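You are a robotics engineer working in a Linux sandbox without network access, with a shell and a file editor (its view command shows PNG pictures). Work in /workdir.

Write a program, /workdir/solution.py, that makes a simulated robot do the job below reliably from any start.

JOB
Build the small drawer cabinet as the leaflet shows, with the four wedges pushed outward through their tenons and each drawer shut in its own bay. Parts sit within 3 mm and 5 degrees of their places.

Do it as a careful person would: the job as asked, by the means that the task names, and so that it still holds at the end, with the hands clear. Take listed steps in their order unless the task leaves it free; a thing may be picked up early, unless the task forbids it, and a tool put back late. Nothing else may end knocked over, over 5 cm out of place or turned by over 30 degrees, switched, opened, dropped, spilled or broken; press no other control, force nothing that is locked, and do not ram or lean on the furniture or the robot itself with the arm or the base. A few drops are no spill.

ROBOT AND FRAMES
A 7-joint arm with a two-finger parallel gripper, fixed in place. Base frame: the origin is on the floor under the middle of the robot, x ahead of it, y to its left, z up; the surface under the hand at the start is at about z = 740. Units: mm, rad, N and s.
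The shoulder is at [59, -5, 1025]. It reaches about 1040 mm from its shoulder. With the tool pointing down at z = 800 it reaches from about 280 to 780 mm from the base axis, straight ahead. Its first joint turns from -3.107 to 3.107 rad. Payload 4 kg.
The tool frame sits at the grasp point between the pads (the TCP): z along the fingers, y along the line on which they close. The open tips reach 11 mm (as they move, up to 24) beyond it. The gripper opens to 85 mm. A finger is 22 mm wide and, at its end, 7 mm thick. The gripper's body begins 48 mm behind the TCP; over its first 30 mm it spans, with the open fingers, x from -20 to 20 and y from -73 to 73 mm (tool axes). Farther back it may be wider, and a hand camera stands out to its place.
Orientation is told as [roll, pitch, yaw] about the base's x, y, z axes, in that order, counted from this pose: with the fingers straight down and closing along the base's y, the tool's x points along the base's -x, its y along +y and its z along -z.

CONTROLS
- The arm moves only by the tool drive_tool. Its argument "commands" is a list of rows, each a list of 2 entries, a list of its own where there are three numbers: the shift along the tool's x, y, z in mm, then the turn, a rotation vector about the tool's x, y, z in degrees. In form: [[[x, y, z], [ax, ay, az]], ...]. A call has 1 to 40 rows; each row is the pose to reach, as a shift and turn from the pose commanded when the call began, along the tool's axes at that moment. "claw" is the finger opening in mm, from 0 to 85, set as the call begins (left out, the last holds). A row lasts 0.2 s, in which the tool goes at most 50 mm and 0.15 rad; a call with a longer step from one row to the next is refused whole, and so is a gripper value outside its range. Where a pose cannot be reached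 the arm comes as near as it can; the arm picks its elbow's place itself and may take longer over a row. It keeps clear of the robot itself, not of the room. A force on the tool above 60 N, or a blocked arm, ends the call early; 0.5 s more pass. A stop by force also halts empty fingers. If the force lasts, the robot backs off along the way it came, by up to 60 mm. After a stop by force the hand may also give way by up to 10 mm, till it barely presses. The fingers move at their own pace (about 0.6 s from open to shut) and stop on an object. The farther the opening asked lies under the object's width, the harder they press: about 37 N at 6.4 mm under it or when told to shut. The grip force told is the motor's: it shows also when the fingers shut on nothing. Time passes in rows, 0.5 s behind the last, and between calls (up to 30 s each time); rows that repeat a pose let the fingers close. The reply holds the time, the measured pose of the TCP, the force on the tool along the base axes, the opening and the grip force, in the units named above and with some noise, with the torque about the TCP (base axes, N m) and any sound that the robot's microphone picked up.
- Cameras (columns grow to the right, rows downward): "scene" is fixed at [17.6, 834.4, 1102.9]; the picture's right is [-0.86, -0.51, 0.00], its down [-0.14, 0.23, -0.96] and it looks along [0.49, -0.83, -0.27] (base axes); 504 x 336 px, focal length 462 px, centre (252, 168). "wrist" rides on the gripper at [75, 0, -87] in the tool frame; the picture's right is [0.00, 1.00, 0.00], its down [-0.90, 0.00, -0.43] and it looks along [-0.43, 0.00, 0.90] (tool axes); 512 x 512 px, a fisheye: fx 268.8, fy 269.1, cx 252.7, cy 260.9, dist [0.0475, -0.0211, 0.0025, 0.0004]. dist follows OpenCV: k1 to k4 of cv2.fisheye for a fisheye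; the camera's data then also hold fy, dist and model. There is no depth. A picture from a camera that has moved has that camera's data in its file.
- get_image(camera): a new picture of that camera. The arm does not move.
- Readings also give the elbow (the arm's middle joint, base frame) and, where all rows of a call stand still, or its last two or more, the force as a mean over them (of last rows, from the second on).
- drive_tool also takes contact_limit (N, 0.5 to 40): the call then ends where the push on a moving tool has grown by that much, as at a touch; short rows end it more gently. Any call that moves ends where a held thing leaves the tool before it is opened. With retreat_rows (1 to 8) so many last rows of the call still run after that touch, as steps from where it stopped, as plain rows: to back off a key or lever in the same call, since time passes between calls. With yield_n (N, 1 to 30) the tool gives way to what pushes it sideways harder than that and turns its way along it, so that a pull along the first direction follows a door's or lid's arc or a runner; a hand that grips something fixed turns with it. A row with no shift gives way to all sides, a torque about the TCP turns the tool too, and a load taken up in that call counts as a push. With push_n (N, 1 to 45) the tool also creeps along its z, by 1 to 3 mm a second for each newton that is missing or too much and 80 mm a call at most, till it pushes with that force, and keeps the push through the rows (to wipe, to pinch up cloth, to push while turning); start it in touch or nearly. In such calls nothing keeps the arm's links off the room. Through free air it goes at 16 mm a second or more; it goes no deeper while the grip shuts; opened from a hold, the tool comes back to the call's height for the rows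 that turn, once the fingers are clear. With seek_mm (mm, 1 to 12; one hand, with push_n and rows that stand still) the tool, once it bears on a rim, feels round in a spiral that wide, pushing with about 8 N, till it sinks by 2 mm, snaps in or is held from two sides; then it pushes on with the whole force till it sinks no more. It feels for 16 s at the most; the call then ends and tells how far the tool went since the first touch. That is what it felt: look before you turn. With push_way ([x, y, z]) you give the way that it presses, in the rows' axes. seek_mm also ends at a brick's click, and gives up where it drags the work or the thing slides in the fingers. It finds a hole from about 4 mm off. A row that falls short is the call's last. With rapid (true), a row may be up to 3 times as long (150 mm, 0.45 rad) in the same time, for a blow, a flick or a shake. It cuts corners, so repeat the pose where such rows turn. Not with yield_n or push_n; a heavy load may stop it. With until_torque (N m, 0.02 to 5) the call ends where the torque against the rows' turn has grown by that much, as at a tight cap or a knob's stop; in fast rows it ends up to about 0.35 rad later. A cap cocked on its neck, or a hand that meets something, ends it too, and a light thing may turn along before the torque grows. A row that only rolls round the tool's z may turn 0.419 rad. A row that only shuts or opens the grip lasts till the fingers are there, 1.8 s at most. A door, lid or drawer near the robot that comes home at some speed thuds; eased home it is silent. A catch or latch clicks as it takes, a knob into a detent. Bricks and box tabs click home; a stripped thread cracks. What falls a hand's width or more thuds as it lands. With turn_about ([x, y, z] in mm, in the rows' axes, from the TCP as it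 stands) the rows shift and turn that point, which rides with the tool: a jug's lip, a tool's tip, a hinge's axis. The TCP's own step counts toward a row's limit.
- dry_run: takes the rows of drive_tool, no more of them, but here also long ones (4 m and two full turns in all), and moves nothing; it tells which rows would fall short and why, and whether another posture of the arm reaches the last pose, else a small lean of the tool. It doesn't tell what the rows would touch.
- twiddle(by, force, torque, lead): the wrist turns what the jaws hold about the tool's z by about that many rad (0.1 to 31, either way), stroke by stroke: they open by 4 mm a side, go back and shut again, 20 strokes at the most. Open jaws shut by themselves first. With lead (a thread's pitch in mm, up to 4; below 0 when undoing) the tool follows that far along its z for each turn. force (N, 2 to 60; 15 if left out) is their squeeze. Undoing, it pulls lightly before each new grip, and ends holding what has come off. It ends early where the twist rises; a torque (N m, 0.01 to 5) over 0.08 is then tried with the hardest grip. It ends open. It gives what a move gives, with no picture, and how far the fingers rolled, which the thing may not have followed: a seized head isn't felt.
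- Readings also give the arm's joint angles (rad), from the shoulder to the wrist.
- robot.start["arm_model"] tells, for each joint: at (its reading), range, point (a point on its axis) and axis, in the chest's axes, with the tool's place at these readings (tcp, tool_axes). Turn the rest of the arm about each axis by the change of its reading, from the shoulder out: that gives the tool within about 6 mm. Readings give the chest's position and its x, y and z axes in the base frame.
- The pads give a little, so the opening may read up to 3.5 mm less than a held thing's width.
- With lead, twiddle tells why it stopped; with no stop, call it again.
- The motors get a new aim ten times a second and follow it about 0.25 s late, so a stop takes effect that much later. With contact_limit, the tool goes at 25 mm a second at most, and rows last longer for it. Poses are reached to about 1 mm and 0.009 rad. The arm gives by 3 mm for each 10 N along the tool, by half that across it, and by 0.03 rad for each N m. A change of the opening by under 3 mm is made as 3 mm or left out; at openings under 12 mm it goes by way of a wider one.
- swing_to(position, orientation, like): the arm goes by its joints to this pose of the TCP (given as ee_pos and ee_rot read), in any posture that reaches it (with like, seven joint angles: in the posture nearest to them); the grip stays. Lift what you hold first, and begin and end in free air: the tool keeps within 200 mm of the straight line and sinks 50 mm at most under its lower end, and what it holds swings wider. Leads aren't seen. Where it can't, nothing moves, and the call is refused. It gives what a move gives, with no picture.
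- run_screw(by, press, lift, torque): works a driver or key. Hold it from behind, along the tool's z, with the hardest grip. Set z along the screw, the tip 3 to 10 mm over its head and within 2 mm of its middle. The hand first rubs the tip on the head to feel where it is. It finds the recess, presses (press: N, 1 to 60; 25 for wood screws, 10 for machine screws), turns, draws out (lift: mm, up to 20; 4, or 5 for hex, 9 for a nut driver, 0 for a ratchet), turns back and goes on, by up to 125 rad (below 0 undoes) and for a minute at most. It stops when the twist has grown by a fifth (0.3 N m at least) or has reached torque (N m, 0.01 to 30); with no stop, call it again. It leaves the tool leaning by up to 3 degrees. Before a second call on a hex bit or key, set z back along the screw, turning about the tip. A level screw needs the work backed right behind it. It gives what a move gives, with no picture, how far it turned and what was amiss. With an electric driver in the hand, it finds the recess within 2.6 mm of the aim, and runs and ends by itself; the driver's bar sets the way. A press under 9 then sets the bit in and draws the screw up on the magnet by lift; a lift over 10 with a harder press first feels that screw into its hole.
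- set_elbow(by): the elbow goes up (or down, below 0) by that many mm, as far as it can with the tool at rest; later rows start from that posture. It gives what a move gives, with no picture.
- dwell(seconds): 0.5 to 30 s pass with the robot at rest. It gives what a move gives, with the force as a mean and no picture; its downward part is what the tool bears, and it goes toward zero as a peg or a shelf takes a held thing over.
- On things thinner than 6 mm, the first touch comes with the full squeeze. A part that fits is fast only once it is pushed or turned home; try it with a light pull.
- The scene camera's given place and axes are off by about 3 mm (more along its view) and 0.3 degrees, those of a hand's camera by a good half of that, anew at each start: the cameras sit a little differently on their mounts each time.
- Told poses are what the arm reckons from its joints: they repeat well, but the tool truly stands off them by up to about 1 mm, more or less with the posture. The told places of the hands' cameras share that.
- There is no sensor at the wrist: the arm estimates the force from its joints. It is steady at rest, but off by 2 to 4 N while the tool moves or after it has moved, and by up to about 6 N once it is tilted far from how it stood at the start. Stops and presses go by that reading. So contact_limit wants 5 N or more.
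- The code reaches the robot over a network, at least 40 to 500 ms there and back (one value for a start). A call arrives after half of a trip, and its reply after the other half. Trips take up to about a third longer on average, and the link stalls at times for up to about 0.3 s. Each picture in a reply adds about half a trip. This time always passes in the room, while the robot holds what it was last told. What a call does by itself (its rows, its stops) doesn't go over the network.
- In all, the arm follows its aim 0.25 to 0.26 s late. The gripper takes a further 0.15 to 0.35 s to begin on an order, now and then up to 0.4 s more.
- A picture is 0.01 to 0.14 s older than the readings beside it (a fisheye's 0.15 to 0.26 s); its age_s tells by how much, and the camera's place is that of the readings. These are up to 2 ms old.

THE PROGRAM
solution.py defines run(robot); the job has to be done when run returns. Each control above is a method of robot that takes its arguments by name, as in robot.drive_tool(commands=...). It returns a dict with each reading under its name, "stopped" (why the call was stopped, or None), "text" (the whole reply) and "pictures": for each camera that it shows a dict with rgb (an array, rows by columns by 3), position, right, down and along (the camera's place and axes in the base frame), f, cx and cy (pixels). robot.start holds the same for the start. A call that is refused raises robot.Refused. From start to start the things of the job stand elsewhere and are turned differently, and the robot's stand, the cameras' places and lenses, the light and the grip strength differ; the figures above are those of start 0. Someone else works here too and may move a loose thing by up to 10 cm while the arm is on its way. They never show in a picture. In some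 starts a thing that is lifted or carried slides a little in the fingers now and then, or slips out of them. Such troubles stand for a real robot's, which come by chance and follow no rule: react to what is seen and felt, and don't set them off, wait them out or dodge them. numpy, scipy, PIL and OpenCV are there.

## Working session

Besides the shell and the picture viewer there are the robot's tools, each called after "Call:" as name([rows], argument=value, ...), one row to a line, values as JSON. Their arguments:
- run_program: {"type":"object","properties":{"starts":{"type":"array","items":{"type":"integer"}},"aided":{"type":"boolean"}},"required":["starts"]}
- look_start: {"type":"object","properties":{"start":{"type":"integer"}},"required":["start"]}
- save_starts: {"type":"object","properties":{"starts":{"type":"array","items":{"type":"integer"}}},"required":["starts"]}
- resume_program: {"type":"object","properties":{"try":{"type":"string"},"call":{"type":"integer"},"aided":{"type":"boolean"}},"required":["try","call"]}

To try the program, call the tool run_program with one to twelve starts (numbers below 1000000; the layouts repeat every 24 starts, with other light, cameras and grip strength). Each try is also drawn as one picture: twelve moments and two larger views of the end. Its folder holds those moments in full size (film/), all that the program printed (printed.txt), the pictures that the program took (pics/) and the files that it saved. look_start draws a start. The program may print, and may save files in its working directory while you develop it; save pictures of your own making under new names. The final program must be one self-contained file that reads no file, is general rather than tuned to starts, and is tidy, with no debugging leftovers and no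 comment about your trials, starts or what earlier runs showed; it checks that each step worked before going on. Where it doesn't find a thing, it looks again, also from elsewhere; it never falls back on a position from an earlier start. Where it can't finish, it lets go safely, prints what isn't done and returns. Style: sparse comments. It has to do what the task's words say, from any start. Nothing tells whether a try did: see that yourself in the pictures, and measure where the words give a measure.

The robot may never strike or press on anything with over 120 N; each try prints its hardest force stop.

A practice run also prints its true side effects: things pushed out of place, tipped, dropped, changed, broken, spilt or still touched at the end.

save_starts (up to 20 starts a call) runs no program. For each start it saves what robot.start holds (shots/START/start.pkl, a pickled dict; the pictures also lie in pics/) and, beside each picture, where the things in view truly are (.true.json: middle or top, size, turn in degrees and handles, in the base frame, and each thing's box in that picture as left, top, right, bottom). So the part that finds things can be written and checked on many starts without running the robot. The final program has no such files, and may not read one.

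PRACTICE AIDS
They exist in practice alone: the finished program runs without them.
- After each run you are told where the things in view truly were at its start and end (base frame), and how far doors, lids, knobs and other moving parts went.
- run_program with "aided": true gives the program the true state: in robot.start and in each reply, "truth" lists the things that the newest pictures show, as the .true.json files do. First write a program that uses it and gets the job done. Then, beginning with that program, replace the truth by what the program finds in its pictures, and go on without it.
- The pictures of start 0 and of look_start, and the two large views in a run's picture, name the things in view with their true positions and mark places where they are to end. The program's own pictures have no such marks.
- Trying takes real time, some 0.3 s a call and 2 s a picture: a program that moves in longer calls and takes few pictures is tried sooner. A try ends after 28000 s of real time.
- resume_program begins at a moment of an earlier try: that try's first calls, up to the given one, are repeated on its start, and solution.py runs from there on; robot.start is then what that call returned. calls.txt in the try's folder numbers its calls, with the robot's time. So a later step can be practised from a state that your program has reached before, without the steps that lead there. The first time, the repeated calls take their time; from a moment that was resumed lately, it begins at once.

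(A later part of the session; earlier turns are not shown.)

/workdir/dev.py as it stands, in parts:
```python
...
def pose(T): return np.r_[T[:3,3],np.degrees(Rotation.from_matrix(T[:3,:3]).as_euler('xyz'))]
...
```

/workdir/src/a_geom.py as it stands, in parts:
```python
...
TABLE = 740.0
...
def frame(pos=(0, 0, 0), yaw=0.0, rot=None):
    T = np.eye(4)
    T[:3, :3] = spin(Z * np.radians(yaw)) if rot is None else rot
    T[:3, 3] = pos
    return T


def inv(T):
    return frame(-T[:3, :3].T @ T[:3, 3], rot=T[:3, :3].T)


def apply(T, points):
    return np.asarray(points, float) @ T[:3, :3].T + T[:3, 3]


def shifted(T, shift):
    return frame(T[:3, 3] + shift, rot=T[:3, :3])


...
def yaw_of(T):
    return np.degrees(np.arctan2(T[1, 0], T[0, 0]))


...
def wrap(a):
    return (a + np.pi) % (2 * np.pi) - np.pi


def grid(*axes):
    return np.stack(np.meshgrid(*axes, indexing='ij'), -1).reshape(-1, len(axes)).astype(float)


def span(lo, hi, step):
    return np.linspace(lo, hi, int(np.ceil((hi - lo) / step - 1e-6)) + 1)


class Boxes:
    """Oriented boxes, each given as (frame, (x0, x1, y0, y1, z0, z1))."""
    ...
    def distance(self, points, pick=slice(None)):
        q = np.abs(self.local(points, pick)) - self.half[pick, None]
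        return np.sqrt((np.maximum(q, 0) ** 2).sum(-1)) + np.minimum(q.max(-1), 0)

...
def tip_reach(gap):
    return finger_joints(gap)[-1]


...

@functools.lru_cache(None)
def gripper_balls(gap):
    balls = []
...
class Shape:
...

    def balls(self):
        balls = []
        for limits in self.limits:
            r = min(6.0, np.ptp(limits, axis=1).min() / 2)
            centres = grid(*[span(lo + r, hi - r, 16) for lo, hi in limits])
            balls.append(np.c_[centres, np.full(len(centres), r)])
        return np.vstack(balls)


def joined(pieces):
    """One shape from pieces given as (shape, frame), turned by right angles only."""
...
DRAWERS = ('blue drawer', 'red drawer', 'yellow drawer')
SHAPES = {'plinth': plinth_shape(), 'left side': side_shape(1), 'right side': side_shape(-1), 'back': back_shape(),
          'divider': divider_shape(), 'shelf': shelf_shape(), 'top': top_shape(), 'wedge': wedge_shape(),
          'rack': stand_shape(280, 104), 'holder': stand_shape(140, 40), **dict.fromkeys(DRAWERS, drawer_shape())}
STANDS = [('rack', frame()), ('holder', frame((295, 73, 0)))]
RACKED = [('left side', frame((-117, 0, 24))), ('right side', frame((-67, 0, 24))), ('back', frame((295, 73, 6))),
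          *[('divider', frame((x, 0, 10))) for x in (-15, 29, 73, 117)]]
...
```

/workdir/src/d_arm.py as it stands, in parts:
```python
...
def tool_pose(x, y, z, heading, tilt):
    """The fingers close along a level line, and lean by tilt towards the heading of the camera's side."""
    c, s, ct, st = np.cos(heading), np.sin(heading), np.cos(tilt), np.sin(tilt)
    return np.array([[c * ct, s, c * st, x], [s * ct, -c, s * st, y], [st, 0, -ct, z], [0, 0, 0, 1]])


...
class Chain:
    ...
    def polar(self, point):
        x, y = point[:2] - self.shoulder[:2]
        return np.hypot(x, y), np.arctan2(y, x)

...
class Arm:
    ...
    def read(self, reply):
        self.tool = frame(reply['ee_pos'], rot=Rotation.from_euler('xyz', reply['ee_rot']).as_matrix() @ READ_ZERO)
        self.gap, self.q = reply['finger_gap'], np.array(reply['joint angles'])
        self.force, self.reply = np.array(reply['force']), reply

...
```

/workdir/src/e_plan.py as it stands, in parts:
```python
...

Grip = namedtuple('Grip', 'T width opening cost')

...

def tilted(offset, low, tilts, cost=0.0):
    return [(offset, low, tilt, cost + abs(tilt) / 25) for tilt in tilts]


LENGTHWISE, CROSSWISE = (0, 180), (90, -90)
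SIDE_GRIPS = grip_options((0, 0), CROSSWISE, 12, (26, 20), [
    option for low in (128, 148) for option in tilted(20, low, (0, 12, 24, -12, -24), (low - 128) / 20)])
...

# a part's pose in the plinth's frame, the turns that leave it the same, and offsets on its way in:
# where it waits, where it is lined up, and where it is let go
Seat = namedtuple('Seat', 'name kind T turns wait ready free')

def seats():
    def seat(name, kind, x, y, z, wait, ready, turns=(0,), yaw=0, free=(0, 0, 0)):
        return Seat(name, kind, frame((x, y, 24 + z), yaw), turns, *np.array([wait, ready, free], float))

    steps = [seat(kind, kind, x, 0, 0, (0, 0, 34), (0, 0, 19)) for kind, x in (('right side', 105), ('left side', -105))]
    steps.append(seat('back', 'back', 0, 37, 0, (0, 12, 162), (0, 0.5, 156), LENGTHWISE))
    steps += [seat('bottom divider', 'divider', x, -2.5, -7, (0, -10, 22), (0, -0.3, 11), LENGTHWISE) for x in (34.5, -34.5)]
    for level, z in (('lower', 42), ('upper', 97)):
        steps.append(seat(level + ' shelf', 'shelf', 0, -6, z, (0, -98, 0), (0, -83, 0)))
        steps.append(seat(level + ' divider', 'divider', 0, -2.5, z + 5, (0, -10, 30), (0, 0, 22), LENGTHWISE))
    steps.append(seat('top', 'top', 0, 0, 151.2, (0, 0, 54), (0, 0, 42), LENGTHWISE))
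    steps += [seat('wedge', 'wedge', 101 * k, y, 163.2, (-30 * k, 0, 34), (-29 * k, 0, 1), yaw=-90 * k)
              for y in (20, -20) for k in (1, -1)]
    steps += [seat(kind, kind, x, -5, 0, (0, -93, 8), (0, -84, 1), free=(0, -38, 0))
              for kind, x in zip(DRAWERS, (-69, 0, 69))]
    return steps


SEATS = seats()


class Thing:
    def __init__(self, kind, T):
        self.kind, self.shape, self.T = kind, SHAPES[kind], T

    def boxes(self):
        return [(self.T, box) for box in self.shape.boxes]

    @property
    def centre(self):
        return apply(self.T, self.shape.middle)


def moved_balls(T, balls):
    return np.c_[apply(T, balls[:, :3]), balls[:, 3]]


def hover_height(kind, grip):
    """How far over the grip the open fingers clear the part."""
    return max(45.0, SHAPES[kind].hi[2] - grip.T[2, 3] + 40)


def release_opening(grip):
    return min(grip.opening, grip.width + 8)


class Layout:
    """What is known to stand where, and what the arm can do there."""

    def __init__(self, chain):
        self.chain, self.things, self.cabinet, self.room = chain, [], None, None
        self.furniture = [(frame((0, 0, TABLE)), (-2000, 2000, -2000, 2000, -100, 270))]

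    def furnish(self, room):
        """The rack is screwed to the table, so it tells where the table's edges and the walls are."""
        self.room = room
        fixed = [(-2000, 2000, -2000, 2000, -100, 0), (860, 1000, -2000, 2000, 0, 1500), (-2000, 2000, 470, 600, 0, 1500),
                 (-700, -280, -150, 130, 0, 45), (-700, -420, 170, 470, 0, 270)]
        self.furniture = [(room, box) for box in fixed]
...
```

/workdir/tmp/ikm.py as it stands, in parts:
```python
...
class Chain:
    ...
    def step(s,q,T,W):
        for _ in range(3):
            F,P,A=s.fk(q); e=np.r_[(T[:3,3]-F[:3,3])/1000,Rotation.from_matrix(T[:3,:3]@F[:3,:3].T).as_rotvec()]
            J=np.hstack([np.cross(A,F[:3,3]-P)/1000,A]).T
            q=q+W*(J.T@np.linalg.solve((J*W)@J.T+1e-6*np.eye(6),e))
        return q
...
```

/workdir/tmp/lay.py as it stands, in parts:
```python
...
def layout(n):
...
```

```bash
cd /workdir && python3 - <<'E'
s=open('src/e_plan.py').read()
i=s.index("Grip = namedtuple"); j=s.index("def tilted(")
s=s[:i]+'''# the tool's pose in the part's frame, and the offset from which the open fingers come
Grip = namedtuple('Grip', 'T away width opening cost')


def grip_options(kind, base, headings, width, openings, options):
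    """Each option: offset towards the camera's side, height of the fingertips, tilt in degrees and cost."""
    grips = []
    for heading, (offset, low, tilt, cost), (k, opening) in itertools.product(headings, options, enumerate(openings)):
        h, t, reach = np.radians(heading), np.radians(tilt), tip_reach(width)
        ahead = np.array([np.cos(h), np.sin(h), 0])
        at = (*base, low + reach * np.cos(t) + 11 * abs(np.sin(t))) + ahead * (offset - (reach - 8) * np.sin(t))
        away = Z * max(40.0, SHAPES[kind].hi[2] - low + 14)
        if kind == 'back' and tilt < 0:
            away = ahead * (130 - offset) + 8 * Z
        grips.append(Grip(tool_pose(*at, h, t), away, width, opening, cost + 0.6 * k))
    return grips


'''+s[j:]
i=s.index("SIDE_GRIPS ="); j=s.index("# a part's pose in the plinth")
s=s[:i]+'''SIDE_GRIPS = grip_options('left side', (0, 0), CROSSWISE, 12, (26, 20),
                          tilted(20, 128, (0, 12, 24, -12, -24)) + tilted(20, 148, (0, 12, 24, -12, -24), 1))
DRAWER_GRIPS = [grip for base, headings, width, openings, options in (
    ((0, -26), (-90,), 58, (74, 68), [(0, 9, -24, 0), (0, 9, -32, 0.6), (-2, 9, -18, 0.6)]),
    ((0, -26), (90,), 58, (74, 68), [(0, 9, 48, 1.5), (0, 9, 58, 2)]),
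    ((0, 0), CROSSWISE, 58, (74, 68), tilted(0, 14, (0, 20, 40, 55), 2)),
    ((-27, 0), CROSSWISE, 4, (18,), tilted(0, 20, (0, 25, 50), 4)),
    ((27, 0), CROSSWISE, 4, (18,), tilted(0, 20, (0, 25, 50), 4)),
    ((0, -36), LENGTHWISE, 6, (18,), tilted(0, 27, (0, 25, 50), 4)))
    for grip in grip_options(DRAWERS[0], base, headings, width, openings, options)]
GRIPS = {
    'plinth': grip_options('plinth', (0, -2.5), CROSSWISE, 59.2, (62.2,), [(0, 18.3, 0, 0)]),
    'left side': SIDE_GRIPS, 'right side': SIDE_GRIPS,
    'back': grip_options('back', (0, 0), LENGTHWISE, 6, (22,),
                         [(45, 94, 0, 0.6), (25, 95, -15, 0), (18, 96, -24, 0.5), (12, 96, -30, 1)]),
    'divider': grip_options('divider', (0, 0), CROSSWISE, 9, (22,),
                            [(0, 19, 0, 0), (0, 19, -15, 0.7), (-16, 18, 33, 1), (-20, 18, 27, 1.3),
                             (-16, 18, 45, 2), (-8, 22, 18, 1), (-8, 23, 33, 1.6)]),
    'shelf': grip_options('shelf', (0, -36), LENGTHWISE, 6, (20,), tilted(-12, 10.5, (0,)) + tilted(0, 10.5, (15, 30, 45))),
    'top': (grip_options('top', (0, 0), LENGTHWISE, 12, (28,), tilted(0, 16, (0, 15, 30, 45)))
            + grip_options('top', (0, 0), CROSSWISE, 66, (80,), tilted(0, 15, (0, 20, 35, 45, 55, 62), 1))),
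    'wedge': grip_options('wedge', (0, -16), CROSSWISE, 10, (24, 18), tilted(0, 2, (0, 12, -12, 25, 40, 52))),
    **dict.fromkeys(DRAWERS, DRAWER_GRIPS)}
GRIPS = {kind: sorted(grips, key=lambda grip: grip.cost) for kind, grips in GRIPS.items()}

'''+s[j:]
i=s.index("SEATS = seats()")
s=s[:i]+'''SEATS = seats()
STAGES = [joined([(SHAPES['plinth'], frame())] + [(SHAPES[seat.kind], seat.T) for seat in SEATS[:k]])
          for k in range(len(SEATS) + 1)]


class Thing:
    def __init__(self, kind, T, shape=None):
        self.kind, self.shape, self.T = kind, shape or SHAPES[kind], T
        self.racked = kind in dict(RACKED)

    def boxes(self):
        return [(self.T, box) for box in self.shape.boxes]

    @property
    def centre(self):
        return apply(self.T, self.shape.middle)


def moved_balls(T, balls):
    return np.c_[apply(T, balls[:, :3]), balls[:, 3]]


def release_opening(grip):
    return min(grip.opening, grip.width + 8)


def seat_pose(site, seat, turn, offset):
    return site @ shifted(seat.T @ frame(yaw=turn), offset)


class Layout:
    """What is known to stand where, and what the arm can do there. A price tells how awkward that is."""

    def __init__(self, chain):
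        self.chain, self.things, self.cabinet, self.room = chain, [], None, None
        self.walls, self.furniture = [(frame((0, 0, TABLE)), (-2000, 2000, -2000, 2000, -100, 270))], []

    def furnish(self, room):
        """The rack is fixed to the table, so it tells where the table's edges, the walls and the stores are."""
        self.room = room
        self.walls = [(room, box) for box in ((-2000, 2000, -2000, 2000, -100, 0), (860, 1000, -2000, 2000, 0, 1500),
                                              (-2000, 2000, 470, 600, 0, 1500))]
        self.furniture = [(room, (-700, -280, -150, 130, 0, 45)), (room, (-700, -420, 170, 470, 0, 270))]
        self.furniture += [(room @ T, box) for kind, T in STANDS for box in SHAPES[kind].boxes]

    def cover(self, *without):
        return self.furniture + [box for thing in self.things if thing not in without for box in thing.boxes()]

    def solids(self, *without, extra=()):
        return Boxes(self.walls + self.cover(*without) + list(extra))

    def on_table(self, shape, T):
        corners = apply(inv(self.room) @ T, grid(*np.c_[shape.lo, shape.hi]))
        return (corners[:, :2] > (-270, -222)).all() and (corners[:, :2] < (840, 400)).all()

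    def price(self, solids, poses, gap, least):
        slack = min(self.chain.slack(T) for T in poses)
        if slack < 3:
            return np.inf
        clearance = solids.clearance(np.vstack([moved_balls(T, gripper_balls(gap)) for T in poses]), least + 3)
        return max(0, 30 - slack) / 15 + (least + 3 - clearance) / 3 if clearance >= least else np.inf

    def pick_price(self, T, grip, solids):
        poses = [T @ shifted(grip.T, offset) for offset in (25 * Z, *np.linspace(grip.away, 0 * Z, 4))]
        return self.price(solids, poses, grip.opening, 1.0)

    def seat_price(self, site, seat, turn, grip, solids):
        poses = [seat_pose(site, seat, turn, offset) @ grip.T
                 for offset in (seat.wait, *np.linspace(seat.ready, seat.free, 4))]
        price = self.price(solids, poses, grip.width, 0.8)
        return price + self.price(solids, poses[-1:], release_opening(grip), 0.3) / 2 if price < np.inf else price

    def plans(self, T, site, seat, solids, count=3):
        """The cheapest ways to take a part from a pose (None: from anywhere) straight to its seat."""
        plans = []
        for grip in GRIPS[seat.kind]:
            if len(plans) >= count and grip.cost >= plans[count - 1][0]:
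                break
            price = grip.cost + (0 if T is None else self.pick_price(T, grip, solids))
            for turn in seat.turns if price < np.inf else ():
                total = price + self.seat_price(site, seat, turn, grip, solids)
                if total < np.inf:
                    plans = sorted(plans + [(total, grip, turn)], key=lambda plan: plan[0])
        return plans

    def cheapest(self, T, site, seat, solids):
        return min((plan[0] for plan in self.plans(T, site, seat, solids, 1)), default=np.inf)

    def queue(self, kind, site):
        """The things of a kind in the order of use: those that the growing cabinet would hem in come first."""
        return sorted((t for t in self.things if t.kind == kind), key=lambda t: np.linalg.norm(t.centre - site[:3, 3]))

    def site_price(self, site):
        """How awkward the whole job is with the plinth here, if the loose parts were out of the way."""
        racked, total, checks = [t for t in self.things if t.racked], 0.0, []
        for k, seat in enumerate(SEATS):
            part = next((t for t in self.queue(seat.kind, site) if t in racked), None)
            racked = [t for t in racked if t is not part]
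            checks.append((seat, part, [box for t in racked + [Thing('plinth', site, STAGES[k])] for box in t.boxes()]))
        for seat, part, boxes in checks[::-1]:
            total += self.cheapest(part and part.T, site, seat, Boxes(self.walls + self.furniture + boxes))
            if total == np.inf:
                break
        return total

    def crowd(self, shape, T, margin, *without):
        """The loose things that lie within a margin of a shape at a pose."""
        balls = moved_balls(T, shape.balls())
        return [t for t in self.things if t not in without and Boxes(t.boxes()).clearance(balls, 60) < margin]

    def sites(self):
        """Places to which the plinth could be moved, each with the grip and what lies in the way."""
        plinth, shape = self.cabinet, SHAPES['plinth']
        loose = [t for t in self.things if not t.racked]
        fixed = Boxes(self.cover(*loose))
        solids, here = self.solids(*loose), inv(self.room) @ plinth.T
        grips = [grip for grip in GRIPS['plinth'] if self.pick_price(plinth.T, grip, self.solids(plinth)) < np.inf]
        steps = grid(span(-150, 150, 25), span(-120, 80, 20), span(-60, 60, 10))
        efforts = np.hypot(steps[:, 0], steps[:, 1]) / 40 + np.abs(steps[:, 2]) / 20
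        found = []
        for effort, (x, y, yaw) in sorted(zip(efforts, steps.tolist())):
            if len(found) > 5 and effort > min(site[0] for site in found) - min(site[4] for site in found):
                break
            site = self.room @ frame(here[:3, 3] + (x, y, 0), yaw)
            if not self.on_table(shape, site) or fixed.clearance(moved_balls(site, shape.balls())) < 12:
                continue
            grip = min(grips, key=lambda grip: self.pick_price(site, grip, solids), default=None)
            price = grip and self.pick_price(site, grip, solids) < np.inf and self.site_price(site)
            if price and price < np.inf:
                crowd = self.crowd(shape, site, 9, plinth)
                found.append((effort + price + sum(3 + 3 * (t.kind != 'wedge') for t in crowd), site, grip, crowd, price))
        return [site[1:4] for site in sorted(found, key=lambda site: site[0])]

    def spot(self, thing, seat, site, tries=400):
        """A free place from where the thing can go to its seat, and a grip that takes it there."""
        stage = Thing('plinth', site, STAGES[SEATS.index(seat)])
        lane = [(site, (-135, 135, -165, 60, 0, 30))] if seat.kind in DRAWERS else [(site, (-135, 135, -65, 65, 0, 30))]
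        now, later = self.solids(thing), self.solids(thing, self.cabinet, extra=stage.boxes())
        taken = Boxes(self.cover(thing) + lane)
        carries = [(grip.cost / 2 + self.pick_price(thing.T, grip, now), grip) for grip in GRIPS[thing.kind]]
        carries = [carry for carry in carries if carry[0] < np.inf]
        finals = [grip for _, grip, _ in self.plans(None, site, seat, Boxes(self.walls + stage.boxes()), 4)]
        places = apply(self.room, grid(span(-240, 810, 25), span(-195, 330, 25), [0]))
        efforts = np.array([np.linalg.norm(p - thing.T[:3, 3]) / 200 + abs(self.chain.polar(p)[0] - 560) / 120
                            for p in places])
        roomy = taken.distance(places + 10 * Z).min(0) > (thing.shape.hi - thing.shape.lo)[:2].min() / 2 + 16
        balls, best = thing.shape.balls(), (np.inf, None, None)
        for effort, place in sorted(zip(efforts[roomy], places[roomy].tolist()))[:tries if carries else 0]:
            if effort > best[0] - 1:
                break
            for yaw in range(0, 360, 30):
                T = frame(place, yaw_of(self.room) + yaw)
                gap = taken.clearance(moved_balls(T, balls))
                if gap < 14 or not self.on_table(thing.shape, T):
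                    continue
                final = min((grip.cost + self.pick_price(T, grip, later) for grip in finals), default=np.inf)
                for price, grip in carries:
                    price += effort + final + (30 - gap) / 12
                    if price < best[0]:
                        best = min(best, (price + self.pick_price(T, grip, now), T, grip), key=lambda spot: spot[0])
        return best[1:]
'''
s=s.replace("stage = Thing('plinth', site, STAGES[SEATS.index(seat)])","stage = Thing('plinth', site, STAGES[seat.index])")
s=s.replace("Seat = namedtuple('Seat', 'name kind T turns wait ready free')","Seat = namedtuple('Seat', 'index name kind T turns wait ready free')")
s=s.replace("return Seat(name, kind,","return Seat(0, name, kind,").replace("    return steps\n","    return [step._replace(index=k) for k, step in enumerate(steps)]\n")
open('src/e_plan.py','w').write(s)
E
cat > tmp/st.py <<'E'
from tmp.lay import *
for n in map(int,sys.argv[1:]):
    st,W=layout(n); c=W.cabinet; t0=time.time()
    rev=abs(wrap(np.radians(yaw_of(c.T)-yaw_of(W.room))))>2
    p=W.site_price(c.T); t1=time.time(); s=''
    if p>16:
        S=W.sites()
        s=' | '.join(f'{pose(inv(W.room)@T)[[0,1,5]].round()} {W.site_price(T):.1f} {[t.kind for t in cr]}' for T,g,cr in S[:2])
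    print(n,'rev' if rev else '',pose(inv(W.room)@c.T)[[0,1,5]].round(),'%.1f'%p,'%.2fs %.1fs'%(t1-t0,time.time()-t1),s,flush=True)
E
(./r tmp/st.py $(seq 0 11) > tmp/o1 2>&1 & ./r tmp/st.py $(seq 12 23) > tmp/o2 2>&1; wait); cat tmp/o1 tmp/o2
```

```text
0  [295. -52.   0.] inf 0.14s 49.6s [370. -32.  30.] 6.2 ['top'] | [320. -72.  40.] 6.9 ['wedge', 'wedge']
1  [312. -49.   1.] 7.1 0.24s 0.0s 
2  [295. -52.   0.] inf 0.20s 17.9s [295. -52.  10.] 8.0 [] | [295. -32.  10.] 6.7 ['wedge']
3  [275.  -8.  -1.] inf 0.20s 2.0s [300. -28.  10.] 6.2 [] | [300. -48.   0.] 6.4 []
4 rev [287. -77. 173.] inf 0.09s 4.0s [312. -97.   0.] 8.7 [] | [312. -77.   0.] 9.1 []
5  [305. -40. -16.] 8.2 0.25s 0.0s 
6  [324. -53.   7.] 6.2 0.22s 0.0s 
7 rev [ 306.  -89. -174.] 6.7 0.23s 0.0s 
8  [292. -47.  -2.] inf 0.20s 3.8s [317. -47.   0.] 6.2 [] | [317. -47. -10.] 7.2 []
9  [301. -45.   1.] 6.6 0.23s 0.0s 
10  [287. -47.   3.] inf 0.20s 4.1s [312. -47.   0.] 6.2 [] | [312. -67.   0.] 6.2 []
11  [280. -31.  -1.] inf 0.20s 2.9s [305. -51.   0.] 6.2 [] | [305. -31.   0.] 6.6 []
12  [302. -71.   3.] inf 0.12s 4.3s [302. -31.   0.] 7.2 [] | [327. -51.   0.] 7.9 []
13  [312. -38.  -6.] 7.2 0.23s 0.0s 
14  [283. -42.  -2.] inf 0.20s 41.8s [308. -42.   0.] 6.2 ['wedge'] | [308. -62.   0.] 6.2 ['wedge']
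15  [310. -37.   3.] 6.3 0.24s 0.0s 
16  [294. -80.  -2.] inf 0.20s 10.3s [ 294. -120.  -10.] 8.8 [] | [ 294. -120.    0.] 9.3 []
17  [312. -67.   2.] 6.2 0.29s 0.0s 
18  [300. -20.   1.] 6.8 0.29s 0.0s 
19  [275. -30.  14.] inf 0.24s 3.0s [300. -70.   0.] 8.9 [] | [300. -50.  10.] 8.9 []
20  [295. -40.   2.] inf 0.26s 4.1s [320. -40.   0.] 6.2 [] | [320. -60.   0.] 6.2 []
21  [295. -52.   0.] inf 0.29s 40.7s [295. -52.  10.] 11.8 [] | [ 295. -112.   10.] 8.7 ['wedge']
22  [316. -25.   0.] 6.8 0.24s 0.0s 
23 rev [ 299.  -99. -177.] inf 0.12s 1.8s [299. -99. -10.] 8.8 [] | [299. -99.   0.] 9.3 []
```

```bash
cd /workdir && python3 - <<'E'
s=open('src/e_plan.py').read()
s=s.replace("""(-16, 18, 45, 2), (-8, 22, 18, 1), (-8, 23, 33, 1.6)]),""","""(-16, 18, 45, 2), (-8, 22, 18, 1), (-8, 23, 33, 1.6), (20, 19, 0, 0.8), (-20, 19, 0, 1),
                             (14, 19, -15, 1)]),""")
i=s.index("    def site_price("); j=s.index("    def spot(")
s=s[:i]+'''    def way_in(self, site, seat):
        """The balls of a part on its way to the seat."""
        return np.vstack([moved_balls(seat_pose(site, seat, 0, offset), SHAPES[seat.kind].balls())
                          for offset in (seat.wait, seat.ready)])

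    def site_price(self, site):
        """How awkward the whole job is with the plinth here, if the loose parts were out of the way."""
        racked, total = [t for t in self.things if t.racked], 0.0
        for seat in SEATS[-3:] + SEATS[:-3]:
            stage, options = Thing('plinth', site, STAGES[seat.index]), []
            for part in [t for t in self.queue(seat.kind, site) if t in racked] or [None]:
                others = [box for t in racked if t is not part and seat.kind not in DRAWERS for box in t.boxes()]
                if Boxes(self.furniture + others).clearance(self.way_in(site, seat)) > 4:
                    solids = Boxes(self.walls + self.furniture + others + stage.boxes())
                    options += [(price, part) for price, _, _ in self.plans(part and part.T, site, seat, solids, 1)]
                if options:
                    break
            if not options:
                return np.inf
            total, racked = total + options[0][0], [t for t in racked if t is not options[0][1]]
        return total

    def crowd(self, balls, margin, *without):
        """The loose things that lie within a margin of the balls."""
        return [t for t in self.things
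                if not t.racked and t not in without and Boxes(t.boxes()).clearance(balls) < margin]

    def site(self):
        """The best place to move the plinth to, its price and the grip for it."""
        plinth, balls = self.cabinet, SHAPES['plinth'].balls()
        loose = [t for t in self.things if not t.racked]
        fixed, solids, here = Boxes(self.cover(*loose)), self.solids(*loose), inv(self.room) @ plinth.T
        small, large = (Boxes([box for t in loose if t is not plinth and (t.kind == 'wedge') == wedge
                               for box in t.boxes()]) for wedge in (True, False))
        grips = [grip for grip in GRIPS['plinth'] if self.pick_price(plinth.T, grip, self.solids(plinth)) < np.inf]
        sites, best = [], (np.inf, None, None)
        for x, y, yaw in grid(span(-100, 125, 25), span(-100, 80, 20), span(-50, 50, 10)):
            site = self.room @ frame(here[:3, 3] + (x, y, 0), yaw)
            body = moved_balls(site, balls)
            if self.on_table(SHAPES['plinth'], site) and fixed.clearance(body, 12) >= 12:
                crowded = 3 * (small.clearance(body, 9) < 9) + 7 * (large.clearance(body, 9) < 9)
                sites.append((np.hypot(x, y) / 40 + abs(yaw) / 20 + crowded, site))
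        for effort, site in sorted(sites, key=lambda pair: pair[0]):
            if effort + 9 > best[0]:
                break
            carries = [(self.pick_price(site, grip, solids), grip) for grip in grips]
            price, grip = min(carries, key=lambda pair: pair[0], default=(np.inf, None))
            if price < np.inf:
                best = min(best, (effort + self.site_price(site), site, grip), key=lambda option: option[0])
        return best

'''+s[j:]
open('src/e_plan.py','w').write(s)
s=open('src/a_geom.py').read()
s=s.replace("    def balls(self):","    @functools.lru_cache(None)\n    def balls(self):")
open('src/a_geom.py','w').write(s)
s=open('tmp/st.py').read()
s=s.replace("""        S=W.sites()
""","""        pr,T,g=W.site()
""").replace("""s=' | '.join(f'{pose(inv(W.room)@T)[[0,1,5]].round()} {W.site_price(T):.1f} {[t.kind for t in cr]}' for T,g,cr in S[:2])""","""s=f'{pose(inv(W.room)@T)[[0,1,5]].round()} {pr:.1f} {W.site_price(T):.1f} {[t.kind for t in W.crowd(moved_balls(T,c.shape.balls()),9,c)]}' if g else 'NONE'""")
open('tmp/st.py','w').write(s)
E
(./r tmp/st.py $(seq 0 11) > tmp/o1 2>&1 & ./r tmp/st.py $(seq 12 23) > tmp/o2 2>&1; wait); cat tmp/o1 tmp/o2
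```

```text
0  [295. -52.   0.] inf 0.10s 5.9s [320. -72.  40.] 12.7 6.9 ['wedge', 'wedge']
1  [312. -49.   1.] 7.1 0.26s 0.0s 
2  [295. -52.   0.] 6.9 0.34s 0.0s 
3  [275.  -8.  -1.] inf 0.26s 0.8s [300. -28.   0.] 7.8 7.0 []
4 rev [287. -77. 173.] inf 0.07s 0.8s [287. -77.   0.] 8.7 8.7 []
5  [305. -40. -16.] 8.2 0.29s 0.0s 
6  [324. -53.   7.] 6.2 0.24s 0.0s 
7 rev [ 306.  -89. -174.] 6.7 0.25s 0.0s 
8  [292. -47.  -2.] 6.9 0.34s 0.0s 
9  [301. -45.   1.] 6.6 0.25s 0.0s 
10  [287. -47.   3.] 6.9 0.34s 0.0s 
11  [280. -31.  -1.] 8.7 0.34s 0.0s 
12  [302. -71.   3.] inf 0.10s 1.7s [327. -51.   0.] 8.7 7.9 []
13  [312. -38.  -6.] 7.2 0.26s 0.0s 
14  [283. -42.  -2.] 7.2 0.34s 0.0s 
15  [310. -37.   3.] 6.3 0.26s 0.0s 
16  [294. -80.  -2.] 8.8 0.35s 0.0s 
17  [312. -67.   2.] 6.2 0.25s 0.0s 
18  [300. -20.   1.] 6.8 0.26s 0.0s 
19  [275. -30.  14.] 10.3 0.31s 0.0s 
20  [295. -40.   2.] 6.9 0.35s 0.0s 
21  [295. -52.   0.] 10.3 0.33s 0.0s 
22  [316. -25.   0.] 6.8 0.26s 0.0s 
23 rev [ 299.  -99. -177.] inf 0.08s 0.8s [299. -99.   0.] 9.3 9.3 []
```

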